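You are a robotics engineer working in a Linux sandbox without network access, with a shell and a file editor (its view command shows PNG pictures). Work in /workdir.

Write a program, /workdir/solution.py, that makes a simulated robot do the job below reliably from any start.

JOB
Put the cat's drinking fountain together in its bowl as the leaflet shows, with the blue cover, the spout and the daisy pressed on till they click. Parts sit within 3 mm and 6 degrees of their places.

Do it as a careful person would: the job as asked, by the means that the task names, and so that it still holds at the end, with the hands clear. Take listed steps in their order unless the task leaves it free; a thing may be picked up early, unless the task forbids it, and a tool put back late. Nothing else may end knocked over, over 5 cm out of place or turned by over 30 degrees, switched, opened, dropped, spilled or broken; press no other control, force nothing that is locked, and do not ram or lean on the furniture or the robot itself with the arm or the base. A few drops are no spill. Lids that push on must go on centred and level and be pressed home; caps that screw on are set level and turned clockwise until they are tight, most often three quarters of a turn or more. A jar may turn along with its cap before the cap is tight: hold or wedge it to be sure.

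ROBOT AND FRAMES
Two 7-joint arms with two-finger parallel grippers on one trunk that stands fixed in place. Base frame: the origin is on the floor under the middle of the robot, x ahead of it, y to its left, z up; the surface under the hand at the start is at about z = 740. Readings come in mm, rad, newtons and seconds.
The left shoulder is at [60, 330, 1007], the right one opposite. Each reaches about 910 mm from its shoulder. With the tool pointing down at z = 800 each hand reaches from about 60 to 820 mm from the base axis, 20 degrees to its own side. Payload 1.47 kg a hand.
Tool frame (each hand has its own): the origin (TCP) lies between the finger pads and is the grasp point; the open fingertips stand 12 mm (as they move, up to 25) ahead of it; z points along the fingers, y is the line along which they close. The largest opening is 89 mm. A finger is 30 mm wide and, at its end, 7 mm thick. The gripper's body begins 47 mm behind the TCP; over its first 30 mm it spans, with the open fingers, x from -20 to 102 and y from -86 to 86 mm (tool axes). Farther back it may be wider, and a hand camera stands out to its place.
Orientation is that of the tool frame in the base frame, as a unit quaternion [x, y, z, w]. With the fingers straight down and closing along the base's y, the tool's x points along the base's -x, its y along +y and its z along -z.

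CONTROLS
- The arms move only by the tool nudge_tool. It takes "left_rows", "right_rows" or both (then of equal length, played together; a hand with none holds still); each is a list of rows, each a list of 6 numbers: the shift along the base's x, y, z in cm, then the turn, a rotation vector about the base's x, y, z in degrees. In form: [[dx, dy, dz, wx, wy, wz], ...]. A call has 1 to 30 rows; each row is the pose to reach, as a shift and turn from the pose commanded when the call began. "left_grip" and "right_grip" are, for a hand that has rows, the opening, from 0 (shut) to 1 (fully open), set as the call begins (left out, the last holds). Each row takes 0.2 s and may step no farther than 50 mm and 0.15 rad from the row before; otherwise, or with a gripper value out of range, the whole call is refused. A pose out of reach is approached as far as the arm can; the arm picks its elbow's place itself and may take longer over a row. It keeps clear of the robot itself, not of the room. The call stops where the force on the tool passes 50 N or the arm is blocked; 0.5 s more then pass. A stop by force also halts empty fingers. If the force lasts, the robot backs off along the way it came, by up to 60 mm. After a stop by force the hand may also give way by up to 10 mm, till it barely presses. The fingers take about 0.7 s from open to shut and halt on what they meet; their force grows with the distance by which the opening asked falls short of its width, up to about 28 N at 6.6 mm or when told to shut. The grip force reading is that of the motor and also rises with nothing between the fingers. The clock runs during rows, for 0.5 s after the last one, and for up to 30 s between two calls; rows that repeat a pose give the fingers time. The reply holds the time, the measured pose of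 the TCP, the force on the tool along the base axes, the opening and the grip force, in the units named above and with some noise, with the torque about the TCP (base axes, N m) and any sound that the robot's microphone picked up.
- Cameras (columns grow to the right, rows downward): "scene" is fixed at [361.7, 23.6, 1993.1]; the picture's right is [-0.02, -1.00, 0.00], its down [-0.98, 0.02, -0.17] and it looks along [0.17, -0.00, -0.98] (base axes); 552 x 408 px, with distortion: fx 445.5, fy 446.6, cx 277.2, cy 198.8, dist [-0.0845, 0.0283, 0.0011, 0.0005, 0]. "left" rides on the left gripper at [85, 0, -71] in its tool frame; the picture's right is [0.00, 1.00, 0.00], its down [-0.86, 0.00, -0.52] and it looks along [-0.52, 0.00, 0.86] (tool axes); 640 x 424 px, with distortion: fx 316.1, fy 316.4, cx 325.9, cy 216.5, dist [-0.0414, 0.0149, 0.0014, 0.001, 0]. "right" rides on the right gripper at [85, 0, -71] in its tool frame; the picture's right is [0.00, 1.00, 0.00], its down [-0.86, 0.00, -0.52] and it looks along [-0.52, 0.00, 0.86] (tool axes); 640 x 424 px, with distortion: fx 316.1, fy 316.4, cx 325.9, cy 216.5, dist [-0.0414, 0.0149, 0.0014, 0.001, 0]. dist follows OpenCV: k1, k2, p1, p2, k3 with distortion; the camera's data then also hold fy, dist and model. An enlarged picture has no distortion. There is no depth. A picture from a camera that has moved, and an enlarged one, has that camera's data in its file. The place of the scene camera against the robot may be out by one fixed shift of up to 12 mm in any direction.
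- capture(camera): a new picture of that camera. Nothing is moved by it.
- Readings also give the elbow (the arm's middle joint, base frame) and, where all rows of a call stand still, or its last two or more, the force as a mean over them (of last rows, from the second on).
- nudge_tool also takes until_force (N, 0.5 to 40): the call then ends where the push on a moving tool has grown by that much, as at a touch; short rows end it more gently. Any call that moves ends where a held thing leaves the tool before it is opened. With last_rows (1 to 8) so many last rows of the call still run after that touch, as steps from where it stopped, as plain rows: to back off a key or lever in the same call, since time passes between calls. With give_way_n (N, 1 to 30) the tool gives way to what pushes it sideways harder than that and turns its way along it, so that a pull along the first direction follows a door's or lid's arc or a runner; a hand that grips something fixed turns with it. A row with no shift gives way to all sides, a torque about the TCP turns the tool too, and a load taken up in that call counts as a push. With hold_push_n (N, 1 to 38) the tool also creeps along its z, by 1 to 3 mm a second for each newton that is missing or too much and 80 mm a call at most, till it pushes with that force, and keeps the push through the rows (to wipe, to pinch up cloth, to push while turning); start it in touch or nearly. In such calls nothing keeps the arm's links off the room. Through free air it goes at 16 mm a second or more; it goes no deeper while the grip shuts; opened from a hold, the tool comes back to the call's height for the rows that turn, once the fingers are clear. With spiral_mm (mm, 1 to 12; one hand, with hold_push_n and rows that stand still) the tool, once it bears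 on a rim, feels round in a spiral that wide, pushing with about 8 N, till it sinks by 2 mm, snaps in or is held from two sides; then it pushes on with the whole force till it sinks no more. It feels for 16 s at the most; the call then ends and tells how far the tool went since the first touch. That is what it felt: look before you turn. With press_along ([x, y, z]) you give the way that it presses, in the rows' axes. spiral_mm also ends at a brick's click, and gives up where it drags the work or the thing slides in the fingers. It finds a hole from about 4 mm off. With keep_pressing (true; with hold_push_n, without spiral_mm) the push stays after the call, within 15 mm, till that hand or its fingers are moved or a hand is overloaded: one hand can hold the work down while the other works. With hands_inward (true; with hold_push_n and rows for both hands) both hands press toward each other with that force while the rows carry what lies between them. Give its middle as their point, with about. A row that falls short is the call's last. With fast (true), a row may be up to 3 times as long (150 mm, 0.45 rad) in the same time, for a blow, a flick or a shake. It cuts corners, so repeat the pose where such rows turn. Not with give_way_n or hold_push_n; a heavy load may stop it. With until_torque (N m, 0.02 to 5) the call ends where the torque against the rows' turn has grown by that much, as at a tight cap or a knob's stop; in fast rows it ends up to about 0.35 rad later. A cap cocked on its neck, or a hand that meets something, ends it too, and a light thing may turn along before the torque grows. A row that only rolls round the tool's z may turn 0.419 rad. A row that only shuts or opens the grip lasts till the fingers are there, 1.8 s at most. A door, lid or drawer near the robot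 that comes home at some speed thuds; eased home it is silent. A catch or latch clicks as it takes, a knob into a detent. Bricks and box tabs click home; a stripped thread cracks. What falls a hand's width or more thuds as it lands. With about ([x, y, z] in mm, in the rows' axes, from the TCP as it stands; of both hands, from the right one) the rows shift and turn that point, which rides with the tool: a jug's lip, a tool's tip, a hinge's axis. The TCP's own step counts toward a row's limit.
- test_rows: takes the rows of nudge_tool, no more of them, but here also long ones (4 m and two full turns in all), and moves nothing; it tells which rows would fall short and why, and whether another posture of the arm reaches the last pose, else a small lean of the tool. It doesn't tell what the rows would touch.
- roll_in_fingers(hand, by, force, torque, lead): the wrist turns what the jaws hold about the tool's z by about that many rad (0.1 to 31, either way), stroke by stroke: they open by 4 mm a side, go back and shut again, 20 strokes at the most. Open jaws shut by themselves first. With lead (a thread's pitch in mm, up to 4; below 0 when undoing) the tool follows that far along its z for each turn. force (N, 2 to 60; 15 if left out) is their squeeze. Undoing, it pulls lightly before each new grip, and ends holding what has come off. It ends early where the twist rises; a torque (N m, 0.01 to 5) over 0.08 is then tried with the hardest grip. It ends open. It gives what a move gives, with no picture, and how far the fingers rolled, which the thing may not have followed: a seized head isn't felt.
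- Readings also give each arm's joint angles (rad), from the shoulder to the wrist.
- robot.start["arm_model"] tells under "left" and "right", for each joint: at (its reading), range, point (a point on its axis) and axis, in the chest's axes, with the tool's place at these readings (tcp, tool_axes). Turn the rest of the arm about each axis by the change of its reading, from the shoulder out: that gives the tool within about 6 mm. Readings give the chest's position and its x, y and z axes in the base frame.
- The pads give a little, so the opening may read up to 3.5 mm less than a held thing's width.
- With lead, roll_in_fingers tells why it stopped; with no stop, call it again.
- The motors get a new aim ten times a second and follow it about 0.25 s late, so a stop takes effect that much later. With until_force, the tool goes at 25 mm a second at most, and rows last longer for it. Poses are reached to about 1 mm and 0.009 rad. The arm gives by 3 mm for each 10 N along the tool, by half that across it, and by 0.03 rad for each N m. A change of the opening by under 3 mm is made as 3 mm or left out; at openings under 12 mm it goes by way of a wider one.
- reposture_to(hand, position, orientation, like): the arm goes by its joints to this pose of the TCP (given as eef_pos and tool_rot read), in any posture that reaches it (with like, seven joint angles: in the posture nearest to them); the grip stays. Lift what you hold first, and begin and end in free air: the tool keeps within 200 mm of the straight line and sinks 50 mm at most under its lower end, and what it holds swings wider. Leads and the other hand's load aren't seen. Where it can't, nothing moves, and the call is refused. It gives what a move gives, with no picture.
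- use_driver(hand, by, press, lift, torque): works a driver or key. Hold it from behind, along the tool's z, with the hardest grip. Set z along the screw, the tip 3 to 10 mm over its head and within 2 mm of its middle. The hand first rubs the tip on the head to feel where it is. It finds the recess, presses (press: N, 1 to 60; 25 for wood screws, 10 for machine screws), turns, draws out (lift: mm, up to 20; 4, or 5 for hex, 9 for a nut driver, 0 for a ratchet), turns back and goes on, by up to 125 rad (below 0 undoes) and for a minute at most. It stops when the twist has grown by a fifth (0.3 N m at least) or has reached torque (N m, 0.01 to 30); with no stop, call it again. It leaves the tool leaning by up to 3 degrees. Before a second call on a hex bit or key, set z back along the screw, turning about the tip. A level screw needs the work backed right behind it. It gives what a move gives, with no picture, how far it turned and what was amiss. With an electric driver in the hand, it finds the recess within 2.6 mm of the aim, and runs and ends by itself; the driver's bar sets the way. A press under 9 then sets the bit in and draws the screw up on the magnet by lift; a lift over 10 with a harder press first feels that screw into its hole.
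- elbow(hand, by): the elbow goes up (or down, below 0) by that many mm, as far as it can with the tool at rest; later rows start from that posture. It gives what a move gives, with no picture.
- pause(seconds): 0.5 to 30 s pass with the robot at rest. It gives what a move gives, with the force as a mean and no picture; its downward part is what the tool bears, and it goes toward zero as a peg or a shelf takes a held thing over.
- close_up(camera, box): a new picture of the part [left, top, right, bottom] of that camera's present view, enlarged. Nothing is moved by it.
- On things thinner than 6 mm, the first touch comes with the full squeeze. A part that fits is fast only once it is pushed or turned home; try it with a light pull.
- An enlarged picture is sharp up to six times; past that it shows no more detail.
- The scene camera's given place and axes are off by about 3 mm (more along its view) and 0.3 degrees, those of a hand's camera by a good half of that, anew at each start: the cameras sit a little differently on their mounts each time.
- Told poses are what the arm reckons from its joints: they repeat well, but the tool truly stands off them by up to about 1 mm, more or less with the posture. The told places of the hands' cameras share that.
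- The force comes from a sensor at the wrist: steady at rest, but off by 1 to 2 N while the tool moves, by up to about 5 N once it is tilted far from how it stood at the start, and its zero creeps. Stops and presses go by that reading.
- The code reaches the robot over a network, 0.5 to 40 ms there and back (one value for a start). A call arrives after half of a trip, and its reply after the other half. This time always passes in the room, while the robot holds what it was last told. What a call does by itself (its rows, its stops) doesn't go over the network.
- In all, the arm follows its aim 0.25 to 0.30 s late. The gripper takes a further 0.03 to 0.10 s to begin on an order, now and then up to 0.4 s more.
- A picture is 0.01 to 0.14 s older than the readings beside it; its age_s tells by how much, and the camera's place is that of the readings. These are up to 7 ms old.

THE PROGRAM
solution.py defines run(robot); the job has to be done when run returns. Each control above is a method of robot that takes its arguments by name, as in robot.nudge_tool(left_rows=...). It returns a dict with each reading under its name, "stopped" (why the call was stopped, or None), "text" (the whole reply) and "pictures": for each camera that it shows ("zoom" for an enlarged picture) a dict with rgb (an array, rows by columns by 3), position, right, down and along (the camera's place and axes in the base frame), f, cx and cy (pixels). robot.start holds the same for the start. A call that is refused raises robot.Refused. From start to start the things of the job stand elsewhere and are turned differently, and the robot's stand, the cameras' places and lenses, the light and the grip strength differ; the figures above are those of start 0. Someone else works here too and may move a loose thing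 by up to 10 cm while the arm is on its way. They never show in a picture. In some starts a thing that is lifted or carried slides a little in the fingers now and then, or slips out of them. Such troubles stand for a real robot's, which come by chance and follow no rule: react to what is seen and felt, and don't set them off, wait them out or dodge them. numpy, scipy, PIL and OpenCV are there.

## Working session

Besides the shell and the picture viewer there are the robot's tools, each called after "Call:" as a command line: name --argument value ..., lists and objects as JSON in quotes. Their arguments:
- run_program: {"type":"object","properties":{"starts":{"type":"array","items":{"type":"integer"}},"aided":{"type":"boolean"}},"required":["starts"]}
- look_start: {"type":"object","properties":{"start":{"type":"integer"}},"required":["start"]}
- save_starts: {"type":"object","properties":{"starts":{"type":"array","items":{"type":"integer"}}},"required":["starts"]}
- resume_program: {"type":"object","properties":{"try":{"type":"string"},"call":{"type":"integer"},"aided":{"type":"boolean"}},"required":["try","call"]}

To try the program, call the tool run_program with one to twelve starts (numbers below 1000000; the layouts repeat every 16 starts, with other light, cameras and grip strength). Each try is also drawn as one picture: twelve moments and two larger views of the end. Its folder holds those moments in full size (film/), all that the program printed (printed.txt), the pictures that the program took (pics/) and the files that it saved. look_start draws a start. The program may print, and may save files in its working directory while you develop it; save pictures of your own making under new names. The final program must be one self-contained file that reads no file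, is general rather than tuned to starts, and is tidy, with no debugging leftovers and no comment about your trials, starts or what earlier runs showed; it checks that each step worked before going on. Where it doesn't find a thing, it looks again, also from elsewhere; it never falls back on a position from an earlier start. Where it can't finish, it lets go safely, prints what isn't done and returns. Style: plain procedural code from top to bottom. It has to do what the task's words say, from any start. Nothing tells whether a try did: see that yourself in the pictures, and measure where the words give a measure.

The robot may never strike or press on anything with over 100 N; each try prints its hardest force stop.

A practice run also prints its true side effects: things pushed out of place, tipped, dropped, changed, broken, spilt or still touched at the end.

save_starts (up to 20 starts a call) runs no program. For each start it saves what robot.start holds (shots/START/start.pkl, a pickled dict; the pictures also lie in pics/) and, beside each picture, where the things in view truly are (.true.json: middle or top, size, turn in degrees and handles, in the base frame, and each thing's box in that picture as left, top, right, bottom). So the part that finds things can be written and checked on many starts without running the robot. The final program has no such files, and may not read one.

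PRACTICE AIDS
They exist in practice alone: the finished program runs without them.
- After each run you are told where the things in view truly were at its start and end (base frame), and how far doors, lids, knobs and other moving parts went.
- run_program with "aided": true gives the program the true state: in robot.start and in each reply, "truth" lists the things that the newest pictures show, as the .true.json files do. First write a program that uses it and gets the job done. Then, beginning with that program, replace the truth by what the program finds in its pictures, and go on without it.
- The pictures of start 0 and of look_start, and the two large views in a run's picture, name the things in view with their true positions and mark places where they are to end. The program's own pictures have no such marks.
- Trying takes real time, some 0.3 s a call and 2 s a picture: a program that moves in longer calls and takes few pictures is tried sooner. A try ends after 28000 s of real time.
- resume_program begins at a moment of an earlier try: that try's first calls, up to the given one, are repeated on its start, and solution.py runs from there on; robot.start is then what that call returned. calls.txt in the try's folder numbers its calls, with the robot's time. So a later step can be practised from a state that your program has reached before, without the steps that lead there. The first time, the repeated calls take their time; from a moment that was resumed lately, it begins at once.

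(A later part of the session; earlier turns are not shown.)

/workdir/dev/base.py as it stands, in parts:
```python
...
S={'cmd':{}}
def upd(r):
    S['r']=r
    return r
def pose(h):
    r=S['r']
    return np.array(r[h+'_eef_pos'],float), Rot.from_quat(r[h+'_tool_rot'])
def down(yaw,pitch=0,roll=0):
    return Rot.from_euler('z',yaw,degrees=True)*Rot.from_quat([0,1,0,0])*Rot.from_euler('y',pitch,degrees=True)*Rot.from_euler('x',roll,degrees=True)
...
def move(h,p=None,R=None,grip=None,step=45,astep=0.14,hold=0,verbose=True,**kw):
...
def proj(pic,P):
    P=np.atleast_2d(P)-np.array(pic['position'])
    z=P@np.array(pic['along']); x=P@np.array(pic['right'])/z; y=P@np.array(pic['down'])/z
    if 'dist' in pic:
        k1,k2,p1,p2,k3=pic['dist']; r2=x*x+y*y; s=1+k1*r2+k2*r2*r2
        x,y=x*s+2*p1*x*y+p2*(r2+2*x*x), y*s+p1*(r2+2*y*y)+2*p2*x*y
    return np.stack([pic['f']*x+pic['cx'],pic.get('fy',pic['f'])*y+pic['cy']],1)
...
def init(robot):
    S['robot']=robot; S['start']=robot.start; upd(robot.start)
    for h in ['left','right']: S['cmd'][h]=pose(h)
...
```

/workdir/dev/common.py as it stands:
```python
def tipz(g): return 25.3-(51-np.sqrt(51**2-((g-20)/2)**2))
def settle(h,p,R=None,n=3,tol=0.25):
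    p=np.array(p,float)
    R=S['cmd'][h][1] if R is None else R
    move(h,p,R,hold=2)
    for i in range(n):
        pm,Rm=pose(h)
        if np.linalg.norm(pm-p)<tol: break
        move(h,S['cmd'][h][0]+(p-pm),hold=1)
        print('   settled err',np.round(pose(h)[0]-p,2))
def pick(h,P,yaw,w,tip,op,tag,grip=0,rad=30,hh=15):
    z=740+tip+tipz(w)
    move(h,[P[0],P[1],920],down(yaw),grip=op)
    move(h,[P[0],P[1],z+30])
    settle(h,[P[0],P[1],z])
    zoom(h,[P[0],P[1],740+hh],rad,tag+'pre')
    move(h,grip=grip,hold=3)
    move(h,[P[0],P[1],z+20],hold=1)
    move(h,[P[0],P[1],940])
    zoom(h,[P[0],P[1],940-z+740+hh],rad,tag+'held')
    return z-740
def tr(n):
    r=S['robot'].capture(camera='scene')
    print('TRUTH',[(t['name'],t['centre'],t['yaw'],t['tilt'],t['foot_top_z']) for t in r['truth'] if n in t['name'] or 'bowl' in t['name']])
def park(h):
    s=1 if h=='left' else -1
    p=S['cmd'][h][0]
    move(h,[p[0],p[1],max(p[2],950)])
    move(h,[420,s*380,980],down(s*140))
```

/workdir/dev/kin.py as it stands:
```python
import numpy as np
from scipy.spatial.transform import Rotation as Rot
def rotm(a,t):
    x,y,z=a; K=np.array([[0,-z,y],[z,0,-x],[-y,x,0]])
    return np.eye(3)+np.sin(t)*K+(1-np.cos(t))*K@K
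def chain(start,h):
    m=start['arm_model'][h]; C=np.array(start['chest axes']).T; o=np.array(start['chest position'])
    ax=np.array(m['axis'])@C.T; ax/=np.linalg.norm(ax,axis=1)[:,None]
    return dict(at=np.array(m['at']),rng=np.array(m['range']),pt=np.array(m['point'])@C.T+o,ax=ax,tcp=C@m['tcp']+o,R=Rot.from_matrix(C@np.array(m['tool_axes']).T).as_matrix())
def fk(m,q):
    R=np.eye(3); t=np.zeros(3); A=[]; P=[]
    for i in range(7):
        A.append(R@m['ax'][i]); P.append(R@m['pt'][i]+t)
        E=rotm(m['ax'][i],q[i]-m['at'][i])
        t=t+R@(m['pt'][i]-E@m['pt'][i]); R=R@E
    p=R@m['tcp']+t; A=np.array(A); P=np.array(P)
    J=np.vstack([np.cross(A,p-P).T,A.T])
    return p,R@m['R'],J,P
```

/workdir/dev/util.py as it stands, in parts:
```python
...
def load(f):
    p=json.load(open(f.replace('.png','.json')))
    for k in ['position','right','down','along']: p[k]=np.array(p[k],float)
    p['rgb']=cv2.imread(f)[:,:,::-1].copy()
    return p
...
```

Call:
run_program --starts '[8,9,10,11,12,13,14,15]' --aided true

```text
start 8: the program ran to its end; ended at 18 s after 16 calls; force stops 0; side effects: none; picture: runs/014_start8/film.png
truly, at the start (base frame, mm): cordless pump motor middle [622.0, 360.0, 756.0], turned -98.0 degrees; pump rotor middle [525.0, -115.0, 753.0], turned -63.0 degrees; foam ring middle [543.0, -199.0, 749.0], turned 171.0 degrees; filter tray middle [795.0, 262.0, 753.0], turned 93.0 degrees; carbon filter middle [457.0, 39.0, 752.0], turned -180.0 degrees; carbon filter middle [461.0, -357.0, 752.0], turned -167.0 degrees; drinking dish middle [710.0, -440.0, 748.0], turned -121.0 degrees; rotor cover middle [591.0, 194.0, 753.0], turned -27.0 degrees; riser spout middle [721.0, -191.0, 779.0], turned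 -60.0 degrees; plastic daisy middle [824.0, -59.0, 754.0], turned -113.0 degrees; fountain bowl middle [680.0, -50.0, 785.0], turned -90.0 degrees
truly, at the end (base frame, mm): cordless pump motor middle [622.0, 360.0, 756.0], turned -98.0 degrees; pump rotor middle [525.0, -115.0, 753.0], turned -63.0 degrees; foam ring middle [543.0, -199.0, 749.0], turned 171.0 degrees; filter tray middle [795.0, 262.0, 753.0], turned 93.0 degrees; carbon filter middle [457.0, 39.0, 752.0], turned -180.0 degrees; carbon filter middle [461.0, -357.0, 752.0], turned -167.0 degrees; drinking dish middle [710.0, -440.0, 748.0], turned -121.0 degrees; rotor cover middle [591.0, 194.0, 753.0], turned -27.0 degrees; riser spout middle [721.0, -191.0, 779.0], turned -60.0 degrees; plastic daisy middle [824.0, -59.0, 754.0], turned -113.0 degrees

start 9: the program ran to its end; ended at 17 s after 16 calls; force stops 0; side effects: none; picture: runs/014_start9/film.png
truly, at the start (base frame, mm): cordless pump motor middle [716.0, 192.0, 756.0], turned -54.0 degrees; pump rotor middle [481.0, 356.0, 753.0], turned 164.0 degrees; foam ring middle [823.0, -106.0, 749.0], turned -103.0 degrees; filter tray middle [808.0, 339.0, 753.0], turned 83.0 degrees; carbon filter middle [440.0, 69.0, 752.0], turned 169.0 degrees; carbon filter middle [490.0, -274.0, 752.0], turned -50.0 degrees; drinking dish middle [733.0, -278.0, 748.0], turned 78.0 degrees; rotor cover middle [486.0, 217.0, 753.0], turned 37.0 degrees; riser spout middle [638.0, -131.0, 779.0], turned -66.0 degrees; plastic daisy middle [565.0, -91.0, 754.0], turned 177.0 degrees; fountain bowl middle [630.0, 50.0, 785.0], turned -90.0 degrees
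truly, at the end (base frame, mm): cordless pump motor middle [716.0, 192.0, 756.0], turned -54.0 degrees; pump rotor middle [481.0, 356.0, 753.0], turned 164.0 degrees; foam ring middle [823.0, -106.0, 749.0], turned -103.0 degrees; filter tray middle [808.0, 339.0, 753.0], turned 83.0 degrees; carbon filter middle [440.0, 69.0, 752.0], turned 169.0 degrees; carbon filter middle [490.0, -274.0, 752.0], turned -50.0 degrees; drinking dish middle [733.0, -278.0, 748.0], turned 78.0 degrees; rotor cover middle [486.0, 217.0, 753.0], turned 37.0 degrees; riser spout middle [638.0, -131.0, 779.0], turned -66.0 degrees; plastic daisy middle [565.0, -91.0, 754.0], turned 177.0 degrees

start 10: the program ran to its end; ended at 19 s after 16 calls; force stops 0; side effects: none; picture: runs/014_start10/film.png
truly, at the start (base frame, mm): cordless pump motor middle [364.0, 338.0, 756.0], turned 150.0 degrees; pump rotor middle [460.0, 135.0, 753.0], turned -130.0 degrees; foam ring middle [477.0, 46.0, 749.0], turned 62.0 degrees; filter tray middle [732.0, 398.0, 753.0], turned 36.0 degrees; carbon filter middle [512.0, 387.0, 752.0], turned 30.0 degrees; carbon filter middle [443.0, -281.0, 752.0], turned -170.0 degrees; drinking dish middle [695.0, -283.0, 748.0], turned -167.0 degrees; rotor cover middle [842.0, 82.0, 753.0], turned -58.0 degrees; riser spout middle [767.0, 3.0, 779.0], turned -96.0 degrees; plastic daisy middle [578.0, -86.0, 754.0], turned -166.0 degrees; fountain bowl middle [630.0, 100.0, 785.0], turned -90.0 degrees
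truly, at the end (base frame, mm): cordless pump motor middle [364.0, 338.0, 756.0], turned 150.0 degrees; pump rotor middle [460.0, 135.0, 753.0], turned -130.0 degrees; foam ring middle [477.0, 46.0, 749.0], turned 62.0 degrees; filter tray middle [732.0, 398.0, 753.0], turned 36.0 degrees; carbon filter middle [512.0, 387.0, 752.0], turned 30.0 degrees; carbon filter middle [443.0, -281.0, 752.0], turned -170.0 degrees; drinking dish middle [695.0, -283.0, 748.0], turned -167.0 degrees; rotor cover middle [842.0, 82.0, 753.0], turned -58.0 degrees; riser spout middle [767.0, 3.0, 779.0], turned -96.0 degrees; plastic daisy middle [578.0, -86.0, 754.0], turned -166.0 degrees

start 11: the program ran to its end; ended at 17 s after 16 calls; force stops 0; side effects: none; picture: runs/014_start11/film.png
truly, at the start (base frame, mm): cordless pump motor middle [534.0, -140.0, 756.0], turned 12.0 degrees; pump rotor middle [669.0, 163.0, 753.0], turned 146.0 degrees; foam ring middle [442.0, 38.0, 749.0], turned 179.0 degrees; filter tray middle [743.0, 326.0, 753.0], turned 96.0 degrees; carbon filter middle [534.0, 424.0, 752.0], turned -50.0 degrees; carbon filter middle [522.0, -313.0, 752.0], turned -115.0 degrees; drinking dish middle [865.0, -377.0, 748.0], turned 172.0 degrees; rotor cover middle [543.0, 130.0, 753.0], turned 174.0 degrees; riser spout middle [684.0, -168.0, 779.0], turned -110.0 degrees; plastic daisy middle [770.0, 88.0, 754.0], turned 169.0 degrees; fountain bowl middle [630.0, 0.0, 785.0], turned -90.0 degrees
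truly, at the end (base frame, mm): cordless pump motor middle [534.0, -140.0, 756.0], turned 12.0 degrees; pump rotor middle [669.0, 163.0, 753.0], turned 146.0 degrees; foam ring middle [442.0, 38.0, 749.0], turned 179.0 degrees; filter tray middle [743.0, 326.0, 753.0], turned 96.0 degrees; carbon filter middle [534.0, 424.0, 752.0], turned -50.0 degrees; carbon filter middle [522.0, -313.0, 752.0], turned -115.0 degrees; drinking dish middle [865.0, -377.0, 748.0], turned 172.0 degrees; rotor cover middle [543.0, 130.0, 753.0], turned 174.0 degrees; riser spout middle [684.0, -168.0, 779.0], turned -110.0 degrees; plastic daisy middle [770.0, 88.0, 754.0], turned 169.0 degrees

start 12: the program ran to its end; ended at 17 s after 16 calls; force stops 0; side effects: none; picture: runs/014_start12/film.png
truly, at the start (base frame, mm): cordless pump motor middle [802.0, 95.0, 756.0], turned 84.0 degrees; pump rotor middle [406.0, 117.0, 753.0], turned -43.0 degrees; foam ring middle [545.0, -129.0, 749.0], turned 116.0 degrees; filter tray middle [688.0, 436.0, 753.0], turned -25.0 degrees; carbon filter middle [375.0, 343.0, 752.0], turned 50.0 degrees; carbon filter middle [391.0, -138.0, 752.0], turned 64.0 degrees; drinking dish middle [761.0, -279.0, 748.0], turned 138.0 degrees; rotor cover middle [791.0, 271.0, 753.0], turned 145.0 degrees; riser spout middle [653.0, -63.0, 779.0], turned -67.0 degrees; plastic daisy middle [464.0, 1.0, 754.0], turned 144.0 degrees; fountain bowl middle [630.0, 100.0, 785.0], turned -90.0 degrees
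truly, at the end (base frame, mm): cordless pump motor middle [802.0, 95.0, 756.0], turned 84.0 degrees; pump rotor middle [406.0, 117.0, 753.0], turned -43.0 degrees; foam ring middle [545.0, -129.0, 749.0], turned 116.0 degrees; filter tray middle [688.0, 436.0, 753.0], turned -25.0 degrees; carbon filter middle [375.0, 343.0, 752.0], turned 50.0 degrees; carbon filter middle [391.0, -138.0, 752.0], turned 64.0 degrees; drinking dish middle [761.0, -279.0, 748.0], turned 138.0 degrees; rotor cover middle [791.0, 271.0, 753.0], turned 145.0 degrees; riser spout middle [653.0, -63.0, 779.0], turned -67.0 degrees; plastic daisy middle [464.0, 1.0, 754.0], turned 144.0 degrees

start 13: the program ran to its end; ended at 16 s after 16 calls; force stops 0; side effects: none; picture: runs/014_start13/film.png
truly, at the start (base frame, mm): cordless pump motor middle [388.0, 91.0, 756.0], turned -67.0 degrees; pump rotor middle [808.0, 3.0, 753.0], turned 138.0 degrees; foam ring middle [796.0, -140.0, 749.0], turned 32.0 degrees; filter tray middle [733.0, 253.0, 753.0], turned 176.0 degrees; carbon filter middle [558.0, 143.0, 752.0], turned -6.0 degrees; carbon filter middle [437.0, -350.0, 752.0], turned 7.0 degrees; drinking dish middle [693.0, -440.0, 748.0], turned 36.0 degrees; rotor cover middle [477.0, 4.0, 753.0], turned 48.0 degrees; riser spout middle [655.0, -224.0, 779.0], turned -77.0 degrees; plastic daisy middle [557.0, -249.0, 754.0], turned 40.0 degrees; fountain bowl middle [630.0, -100.0, 785.0], turned -90.0 degrees
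truly, at the end (base frame, mm): cordless pump motor middle [388.0, 91.0, 756.0], turned -67.0 degrees; pump rotor middle [808.0, 3.0, 753.0], turned 138.0 degrees; foam ring middle [796.0, -140.0, 749.0], turned 32.0 degrees; filter tray middle [733.0, 253.0, 753.0], turned 176.0 degrees; carbon filter middle [558.0, 143.0, 752.0], turned -6.0 degrees; carbon filter middle [437.0, -350.0, 752.0], turned 7.0 degrees; drinking dish middle [693.0, -440.0, 748.0], turned 36.0 degrees; rotor cover middle [477.0, 4.0, 753.0], turned 48.0 degrees; riser spout middle [655.0, -224.0, 779.0], turned -77.0 degrees; plastic daisy middle [557.0, -249.0, 754.0], turned 40.0 degrees

start 14: the program ran to its end; ended at 17 s after 16 calls; force stops 0; side effects: none; picture: runs/014_start14/film.png
truly, at the start (base frame, mm): cordless pump motor middle [721.0, 191.0, 756.0], turned 133.0 degrees; pump rotor middle [620.0, 253.0, 753.0], turned -6.0 degrees; foam ring middle [462.0, -23.0, 749.0], turned 12.0 degrees; filter tray middle [774.0, 388.0, 753.0], turned 160.0 degrees; carbon filter middle [418.0, 310.0, 752.0], turned 55.0 degrees; carbon filter middle [479.0, -270.0, 752.0], turned 69.0 degrees; drinking dish middle [742.0, -375.0, 748.0], turned 20.0 degrees; rotor cover middle [500.0, 106.0, 753.0], turned -66.0 degrees; riser spout middle [687.0, -134.0, 779.0], turned -119.0 degrees; plastic daisy middle [822.0, 120.0, 754.0], turned 177.0 degrees; fountain bowl middle [630.0, 50.0, 785.0], turned -90.0 degrees
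truly, at the end (base frame, mm): cordless pump motor middle [721.0, 191.0, 756.0], turned 133.0 degrees; pump rotor middle [620.0, 253.0, 753.0], turned -6.0 degrees; foam ring middle [462.0, -23.0, 749.0], turned 12.0 degrees; filter tray middle [774.0, 388.0, 753.0], turned 160.0 degrees; carbon filter middle [418.0, 310.0, 752.0], turned 55.0 degrees; carbon filter middle [479.0, -270.0, 752.0], turned 69.0 degrees; drinking dish middle [742.0, -375.0, 748.0], turned 20.0 degrees; rotor cover middle [500.0, 106.0, 753.0], turned -66.0 degrees; riser spout middle [687.0, -134.0, 779.0], turned -119.0 degrees; plastic daisy middle [822.0, 120.0, 754.0], turned 177.0 degrees

start 15: the program ran to its end; ended at 17 s after 16 calls; force stops 0; side effects: none; picture: runs/014_start15/film.png
truly, at the start (base frame, mm): cordless pump motor middle [523.0, 152.0, 756.0], turned -141.0 degrees; pump rotor middle [749.0, -143.0, 753.0], turned 159.0 degrees; foam ring middle [781.0, -38.0, 749.0], turned -107.0 degrees; filter tray middle [731.0, 337.0, 753.0], turned -160.0 degrees; carbon filter middle [458.0, 295.0, 752.0], turned 16.0 degrees; carbon filter middle [437.0, 5.0, 752.0], turned -174.0 degrees; drinking dish middle [696.0, -445.0, 748.0], turned 49.0 degrees; rotor cover middle [777.0, 83.0, 753.0], turned 71.0 degrees; riser spout middle [656.0, -188.0, 779.0], turned -103.0 degrees; plastic daisy middle [542.0, -232.0, 754.0], turned -24.0 degrees; fountain bowl middle [630.0, 0.0, 785.0], turned -90.0 degrees
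truly, at the end (base frame, mm): cordless pump motor middle [523.0, 152.0, 756.0], turned -141.0 degrees; pump rotor middle [749.0, -143.0, 753.0], turned 159.0 degrees; foam ring middle [781.0, -38.0, 749.0], turned -107.0 degrees; filter tray middle [731.0, 337.0, 753.0], turned -160.0 degrees; carbon filter middle [458.0, 295.0, 752.0], turned 16.0 degrees; carbon filter middle [437.0, 5.0, 752.0], turned -174.0 degrees; drinking dish middle [696.0, -445.0, 748.0], turned 49.0 degrees; rotor cover middle [777.0, 83.0, 753.0], turned 71.0 degrees; riser spout middle [656.0, -188.0, 779.0], turned -103.0 degrees; plastic daisy middle [542.0, -232.0, 754.0], turned -24.0 degrees
```

```bash
cd /workdir; python3 - <<'EOF'
import pickle,numpy as np,cv2,glob
ims=[]
for i in range(16):
    d=pickle.load(open(glob.glob(f'runs/01[34]_start{i}/data.pkl')[0],'rb'))
    xs=np.arange(960,300,-2.); ys=np.arange(640,-640,-2.)
    P=np.stack(np.broadcast_arrays(xs[:,None],ys[None,:],740.),-1)
    out=np.zeros(P.shape[:2]+(3,),np.uint8); best=np.full(P.shape[:2],-1e9)
    for p in d['tiles']:
        Q=P-np.array(p['position']); z=Q@np.array(p['along']); u=(p['f']*(Q@np.array(p['right']))/z+p['cx']).astype(np.float32); v=(p['f']*(Q@np.array(p['down']))/z+p['cy']).astype(np.float32)
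        m=np.minimum(np.minimum(u,551-u),np.minimum(v,410-v)); k=(m>best)&(m>0)
        out[k]=cv2.remap(p['rgb'],u,v,cv2.INTER_LINEAR)[k]; best=np.maximum(best,m)
    ims.append(out[:,:,::-1])
cv2.imwrite('/tmp/m.png',np.vstack([np.hstack(ims[r*3:r*3+3]) for r in range(5)]))
EOF
```

```text
(no output)
```

View /tmp/m.png

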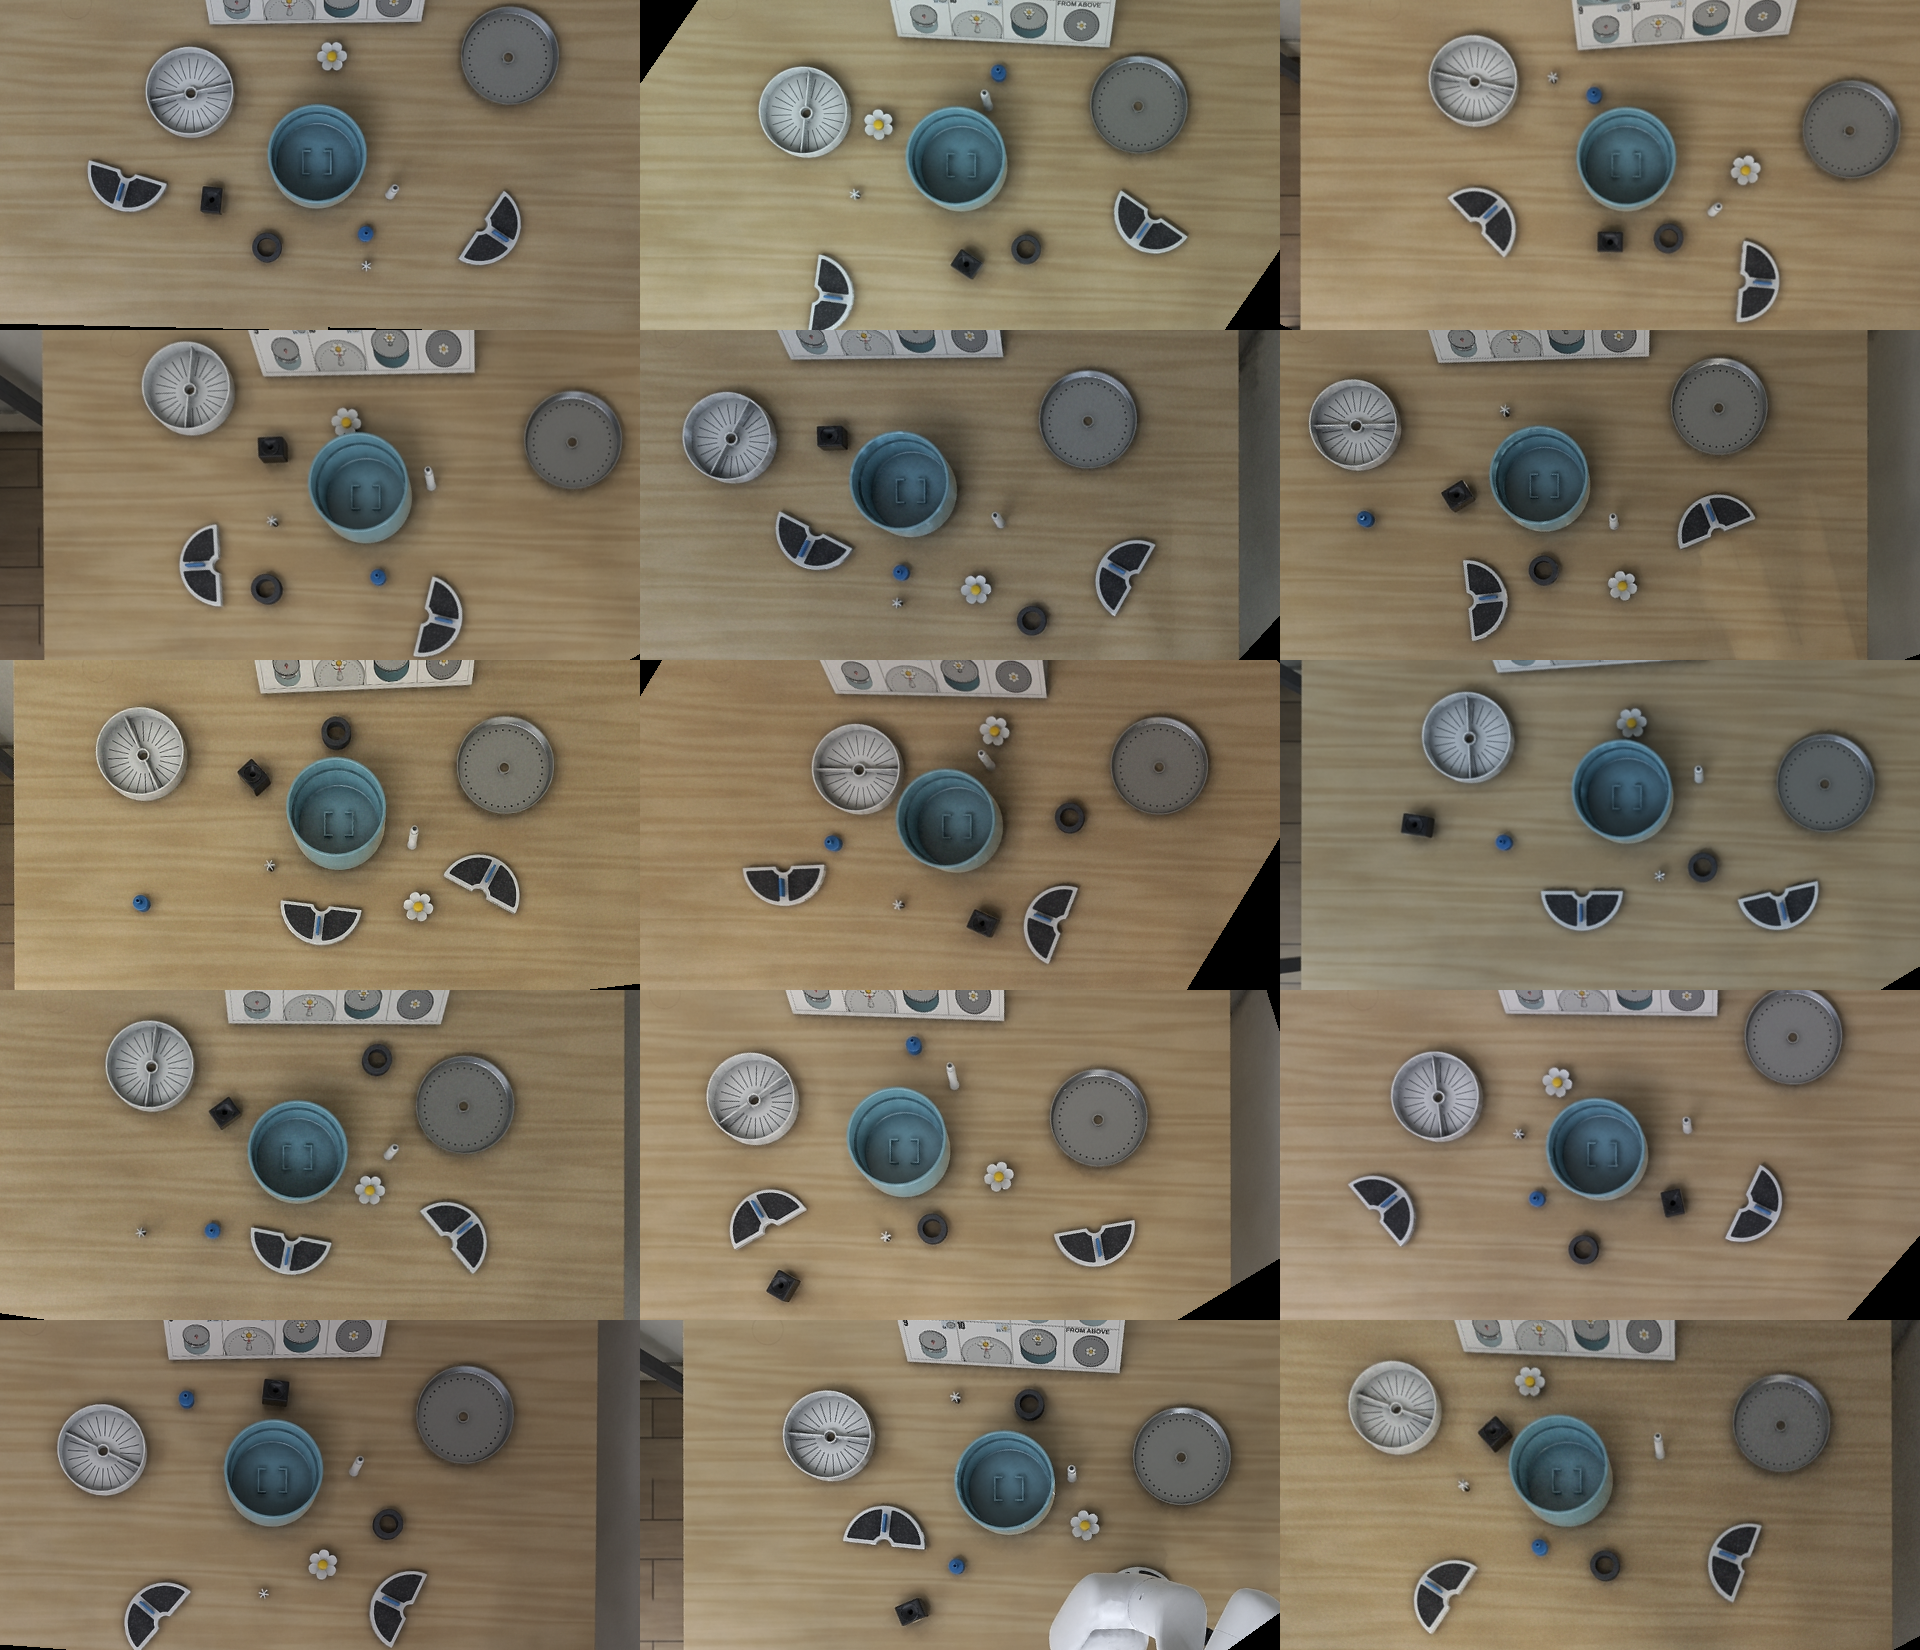

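```bash
cd /workdir; python3 - <<'EOF'
import pickle,numpy as np,cv2,glob
ims=[]
for i in range(16):
    d=pickle.load(open(glob.glob(f'runs/01[34]_start{i}/data.pkl')[0],'rb'))
    print(i,d['scene']['position'],d['scene']['f'])
    if i in (13,3,4): ims.append(d['scene']['rgb'][:,:,::-1])
d=pickle.load(open('runs/013_start0/data.pkl','rb'))
a=np.hstack(ims); b=np.hstack([f['pic']['rgb'][:420,:,::-1] for f in d['fing'][:2]])
b=(255*(b/255.)**0.6).astype(np.uint8)
b=cv2.resize(b,(a.shape[1],int(b.shape[0]*a.shape[1]/b.shape[1])))
cv2.imwrite('/tmp/m.png',np.vstack([a,b]))
EOF
```

```text
0 [ 361.7   23.6 1993.1] 445.5
1 [ 362.5 -176.6 1928.6] 424.0
2 [ 382.3  -47.5 1926.5] 390.6
3 [ 205.6 -307.1 1869.8] 415.3
4 [ 336.3 -241.4 1938.4] 391.7
5 [ 316.4  -61.9 1960.6] 445.6
6 [ 144.  -112.4 1896.7] 463.4
7 [ 390.1 -324.2 1920.3] 452.3
8 [ 451.3 -218.5 1929.3] 427.7
9 [ 422.5   61.4 1902.1] 387.4
10 [ 226.2 -119.9 1892.6] 442.7
11 [ 403.3 -216.6 1988.7] 413.1
12 [ 271.1  131.6 1987. ] 402.6
13 [ 374.8 -235.5 1943.6] 444.6
14 [ 152.9 -187.8 1915.3] 424.4
15 [ 324.  -326.5 1929. ] 425.0
```

View /tmp/m.png

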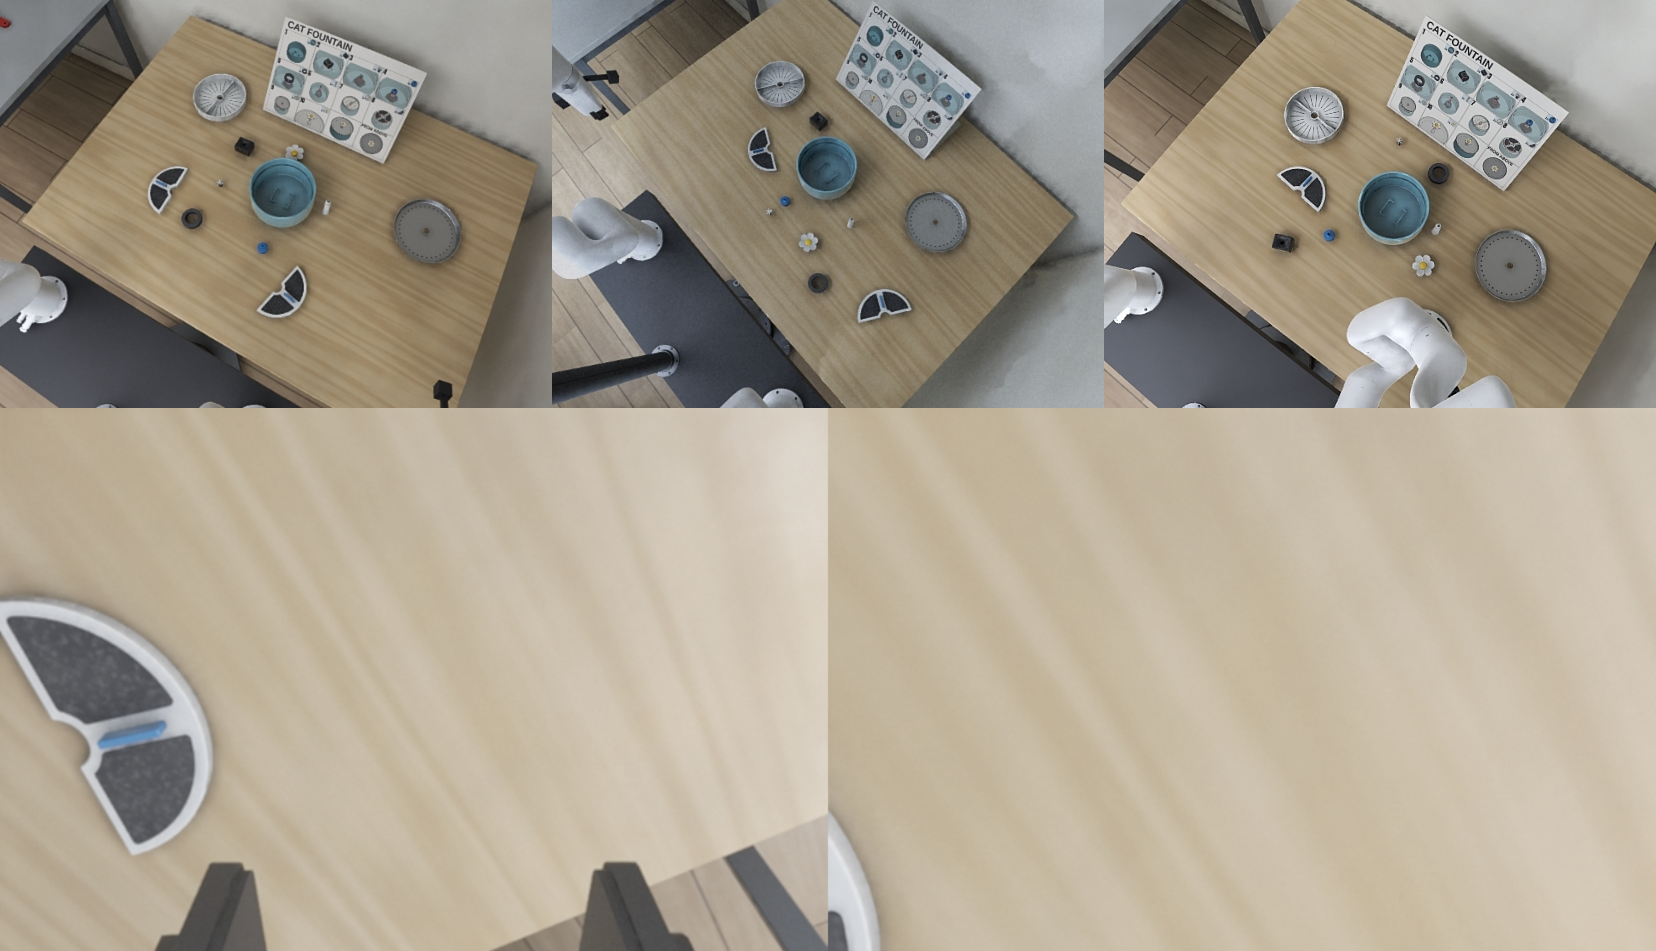

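```bash
cd /workdir; python3 - <<'EOF'
import pickle,numpy as np,cv2,glob,sys
sys.path.insert(0,'dev')
from kin import *
np.set_printoptions(precision=2,suppress=True,linewidth=200)
for i in range(16):
    d=pickle.load(open(glob.glob(f'runs/01[34]_start{i}/data.pkl')[0],'rb'))
    s=d['start']
    print(i,np.array(s['left_joint angles']),np.array(d['fing'][1]['r']['left_joint angles']),'|',np.array(s['right_joint angles']),np.array(d['fing'][3]['r']['right_joint angles']))
print(d['fing'][3]['r']['text'])
# wall
d=pickle.load(open('runs/013_start4/data.pkl','rb')); p=d['scene']
def ray(u,v):
    x=(u-p['cx'])/p['f']; y=(v-p['cy'])/p['f']; r2=x*x+y*y; k=1/(1+p['dist'][0]*r2)
    return np.array(p['along'])+x*k*np.array(p['right'])+y*k*np.array(p['down'])
for uv,z in (((1073-552,217),740),((1020-552,268),0),((1100-552,252),740)):
    r=ray(*uv); print(np.array(p['position'])+r*(z-p['position'][2])/r[2])
EOF
```

```text
0 [ 0.68 -0.24 -0.25  2.19 -0.07  1.19 -2.67] [ 0.28 -0.48 -0.41  2.37 -0.2   1.23 -2.11] | [ 1.45 -0.34 -0.89  2.09 -0.27  1.28 -2.47] [ 0.82 -0.69 -0.81  2.34 -0.5   1.35 -1.84]
1 [ 0.7  -0.17 -0.22  2.09 -0.04  1.21 -2.64] [ 0.28 -0.48 -0.41  2.36 -0.2   1.23 -2.11] | [ 1.35 -0.65 -0.77  2.12 -0.43  1.53 -2.43] [ 0.87 -0.72 -0.84  2.33 -0.53  1.37 -1.8 ]
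2 [ 0.49  0.03  0.12  1.82 -0.    1.29 -2.53] [ 0.08 -0.45 -0.24  2.37 -0.11  1.22 -2.19] | [ 1.24 -0.87 -0.68  2.21 -0.5   1.67 -2.43] [ 0.9  -0.75 -0.86  2.33 -0.55  1.39 -1.78]
3 [ 0.88 -0.29 -0.21  1.98 -0.06  1.44 -2.46] [ 0.41 -0.51 -0.51  2.36 -0.25  1.25 -2.06] | [ 1.34 -0.68 -0.75  2.12 -0.44  1.56 -2.43] [ 0.88 -0.73 -0.85  2.33 -0.53  1.37 -1.8 ]
4 [ 1.13 -0.38 -0.72  2.   -0.25  1.44 -2.66] [ 0.65 -0.6  -0.7   2.35 -0.39  1.29 -1.93] | [ 1.43 -0.52 -0.84  2.09 -0.38  1.43 -2.42] [ 0.87 -0.72 -0.84  2.33 -0.52  1.37 -1.81]
5 [ 1.34 -0.57 -0.82  2.23 -0.42  1.35 -2.43] [ 0.83 -0.7  -0.82  2.34 -0.5   1.35 -1.84] | [ 0.58 -0.11 -0.07  1.98 -0.    1.27 -2.62] [ 0.18 -0.47 -0.33  2.37 -0.15  1.22 -2.15]
6 [ 0.92 -0.17 -0.41  1.96 -0.07  1.34 -2.6 ] [ 0.46 -0.53 -0.55  2.36 -0.28  1.25 -2.04] | [ 1.32 -0.71 -0.72  2.07 -0.45  1.64 -2.43] [ 0.88 -0.74 -0.85  2.34 -0.54  1.38 -1.79]
7 [ 0.68 -0.29 -0.25  2.03 -0.07  1.39 -2.68] [ 0.29 -0.48 -0.42  2.37 -0.2   1.23 -2.12] | [ 1.38 -0.6  -0.81  2.15 -0.43  1.45 -2.42] [ 0.87 -0.72 -0.84  2.33 -0.53  1.37 -1.81]
8 [ 0.48 -0.04  0.07  1.95  0.    1.24 -2.59] [ 0.09 -0.46 -0.25  2.37 -0.12  1.22 -2.19] | [ 1.42 -0.53 -0.83  2.1  -0.39  1.44 -2.42] [ 0.86 -0.72 -0.84  2.34 -0.53  1.37 -1.81]
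9 [ 0.66 -0.34 -0.26  2.04 -0.09  1.43 -2.71] [ 0.28 -0.48 -0.41  2.36 -0.19  1.24 -2.12] | [ 1.43 -0.54 -0.85  2.13 -0.4   1.4  -2.41] [ 0.87 -0.73 -0.84  2.34 -0.53  1.37 -1.81]
10 [ 1.04 -0.61 -0.56  2.07 -0.31  1.6  -2.59] [ 0.64 -0.59 -0.69  2.35 -0.38  1.29 -1.95] | [ 0.71 -0.22 -0.04  1.95 -0.01  1.41 -2.47] [ 0.26 -0.48 -0.39  2.36 -0.18  1.23 -2.13]
11 [ 0.68 -0.32 -0.27  2.16 -0.09  1.29 -2.69] [ 0.29 -0.48 -0.41  2.36 -0.2   1.23 -2.11] | [ 1.49 -0.42 -0.88  2.02 -0.33  1.4  -2.44] [ 0.88 -0.73 -0.84  2.33 -0.54  1.38 -1.8 ]
12 [ 1.37 -0.37 -1.09  2.09 -0.34  1.24 -2.72] [ 0.78 -0.67 -0.79  2.34 -0.46  1.33 -1.87] | [ 1.3  -0.23 -1.03  2.05 -0.21  1.21 -2.79] [ 0.73 -0.64 -0.75  2.35 -0.44  1.32 -1.89]
13 [ 0.69 -0.23 -0.03  1.94 -0.01  1.44 -2.48] [ 0.24 -0.48 -0.38  2.37 -0.18  1.23 -2.13] | [-1.22 -0.52  0.93  2.1   0.42  1.39  2.71] [-1.84 -1.33  0.95  2.26  0.96  1.86  3.06]
14 [ 1.34 -0.33 -0.94  2.08 -0.28  1.27 -2.63] [ 0.77 -0.66 -0.78  2.35 -0.46  1.33 -1.87] | [ 1.37 -0.62 -0.81  2.17 -0.44  1.44 -2.41] [ 0.87 -0.73 -0.84  2.33 -0.53  1.37 -1.8 ]
15 [ 0.69 -0.27 -0.25  2.13 -0.07  1.26 -2.68] [ 0.29 -0.48 -0.41  2.36 -0.2   1.23 -2.12] | [ 1.61 -0.65 -1.13  2.12 -0.6   1.38 -2.43] [ 0.97 -0.81 -0.89  2.33 -0.6   1.42 -1.73]
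t: 9.9
left_eef_pos: [400.3, 399.7, 999.5]
left_tool_rot: [-0.498, 0.867, 0.002, -0.001]
left_force: [0.2, -0.2, -0.2]
left_mean force: [0.17, -0.05, -0.13]
left_moment: [0.03, 0.03, 0.01]
left_finger_gap: 13.9
left_grasp_force: 0.0
left_joint angles: [0.286, -0.48, -0.414, 2.361, -0.201, 1.234, -2.115]
left_elbow: [-22.9, 376.1, 1288.9]
right_eef_pos: [399.8, -399.6, 1000.2]
right_tool_rot: [0.5, 0.866, 0.0, 0.001]
right_force: [0.1, 0.0, 0.1]
right_mean force: [0.09, -0.06, 0.15]
right_moment: [0.0, 0.02, 0.0]
right_finger_gap: 14.3
right_grasp_force: 0.1
right_joint angles: [0.97, -0.805, -0.89, 2.328, -0.604, 1.422, -1.733]
right_elbow: [-13.0, -508.0, 1233.9]
right joints allow a turn about the tool's z of: [5.411, -2.094]
chest position: [-0.0, -0.1, 1007.0]
chest axes: [[1.0, 0.0, 0.0], [0.0, 1.0, 0.0], [0.0, 0.0, 1.0]]
[1126.48 -556.9   740.  ]
[1195.04 -722.31    0.  ]
[1100.7  -690.91  740.  ]
```

```bash
cd /workdir; python3 - <<'EOF'
import json,glob,numpy as np
from scipy.spatial.transform import Rotation as Rot
np.set_printoptions(precision=2,suppress=True,linewidth=200)
M=np.array([[0,1,0],[-0.8561,0,-0.5169],[-0.5169,0,0.8561]]).T
for f in sorted(glob.glob('runs/00[79]_start4/z*.json'))[::3]:
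    d=json.load(open(f)); h=d['hand']; R=Rot.from_quat(d[h+'_tool_rot']).inv()
    A=R.as_matrix()@np.array([d['right'],d['down'],d['along']]).T
    print(f[5:30],h,R.apply(np.array(d['position'])-d[h+'_eef_pos']),np.degrees(Rot.from_matrix(A@M.T).as_rotvec()),d['f'],d['cx'],d['cy'])
EOF
cat > dev/e11.py <<'EOF'
import pickle
def run(robot):
    init(robot)
    out={'start':{k:v for k,v in robot.start.items()},'fing':[],'tiles':[],'log':[]}
    for h,s in (('left',1),('right',-1)):
        try:
            r=upd(robot.reposture_to(hand=h,position=[430,s*300,1010],orientation=[float(x) for x in down(s*120).as_quat()],like=[0.3,-0.5,-0.4,2.4,-0.2,1.25,-1.0]))
        except robot.Refused as e:
            out['log'].append(str(e)); continue
        S['cmd'][h]=pose(h); out['log'].append((r['t'],r[h+'_joint angles']))
        r=upd(robot.reposture_to(hand=h,position=[520,s*300,900],orientation=[float(x) for x in down(s*180,0).as_quat()],like=[0.3,0,-0.4,2.0,-0.2,1.0,0]))
        S['cmd'][h]=pose(h)
        for g,box in ((70,[150,200,500,424]),(36,[205,240,445,398]),(10,[245,245,405,350])):
            r=move(h,grip=g,hold=2,verbose=False)
            z=robot.close_up(camera=h,box=box)['pictures']['zoom']
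            out['fing'].append(dict(h=h,pic=z,r={k:v for k,v in r.items() if k not in('pictures','truth')}))
        r=upd(robot.reposture_to(hand=h,position=[200,s*490,1000],orientation=[float(x) for x in down(s*229).as_quat()],like=[-0.4,-0.7,-0.5,2.5,-0.3,1.3,0]))
        out['log'].append((r['t'],r[h+'_joint angles'],r[h+'_elbow']))
    r=robot.capture(camera='scene'); out['scene']=r['pictures']['scene']; out['truth']=r['truth']
    for x in (450,790):
      for y in (-430,0,430):
        uv=proj(out['scene'],np.array([[x+e,y+d,740] for e in (-185,185) for d in (-230,230)]))
        lo=np.maximum(uv.min(0),0); hi=np.minimum(uv.max(0),[552,408])
        z=robot.close_up(camera='scene',box=[int(lo[0]),int(lo[1]),int(hi[0]),int(hi[1])])['pictures']['zoom']
        out['tiles'].append(z)
    pickle.dump(out,open('data.pkl','wb'))
EOF
cat dev/base.py dev/common.py dev/e11.py > solution.py
```

```text
007_start4/z01_motorpre.j left [ 84.3   -0.17 -71.43] [ 0.   -0.11 -0.02] 645.1 320.3 81.7
007_start4/z04_motorover. left [ 84.54  -0.16 -71.63] [ 0.02 -0.04  0.05] 561.4 324.9 152.6
007_start4/z07_rotorheld. left [ 85.03   0.56 -71.55] [-0.05  0.07  0.06] 1356.0 330.7 -15.1
007_start4/z10_rotordone. left [ 84.54  -0.2  -71.13] [ 0.04 -0.14  0.01] 1080.6 326.9 225.2
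007_start4/z13_coverhigh. left [ 84.42  -0.08 -71.34] [-0.01 -0.07  0.04] 2068.8 319.7 641.6
007_start4/z16_foampre.js right [ 85.12   0.1  -70.14] [0.   0.01 0.07] 590.6 321.5 50.2
007_start4/z19_foamover.j right [ 85.38  -0.2  -70.16] [ 0.04 -0.06 -0.  ] 600.5 323.3 114.6
007_start4/z22_spoutheld. right [ 85.42  -0.27 -70.34] [-0.03 -0.03 -0.05] 547.0 322.2 132.8
007_start4/z25_spoutdone. right [ 85.24  -0.29 -70.13] [-0.08 -0.13 -0.05] 741.4 327.3 274.7
009_start4/z03_filterhigh right [ 85.4   -0.42 -69.84] [-0.1  -0.08 -0.04] 306.5 326.9 204.6
009_start4/z06_hubpre.jso right [ 85.58   0.03 -70.31] [ 0.01  0.01 -0.07] 907.7 322.9 70.7
009_start4/z09_rimpre.jso right [ 85.23  -0.02 -69.75] [-0.   -0.04  0.07] 888.6 317.3 49.4
009_start4/z12_dishhigh.j right [ 85.17  -0.31 -69.82] [-0.1  -0.05 -0.07] 345.7 371.9 189.7
009_start4/z15_daisypre.j left [ 84.5  -0.2 -71.1] [-0.08 -0.1   0.04] 787.1 322.6 99.2
009_start4/z18_daisyover. left [ 84.6   -0.57 -71.5 ] [-0.06 -0.1  -0.08] 742.8 318.9 141.2
```

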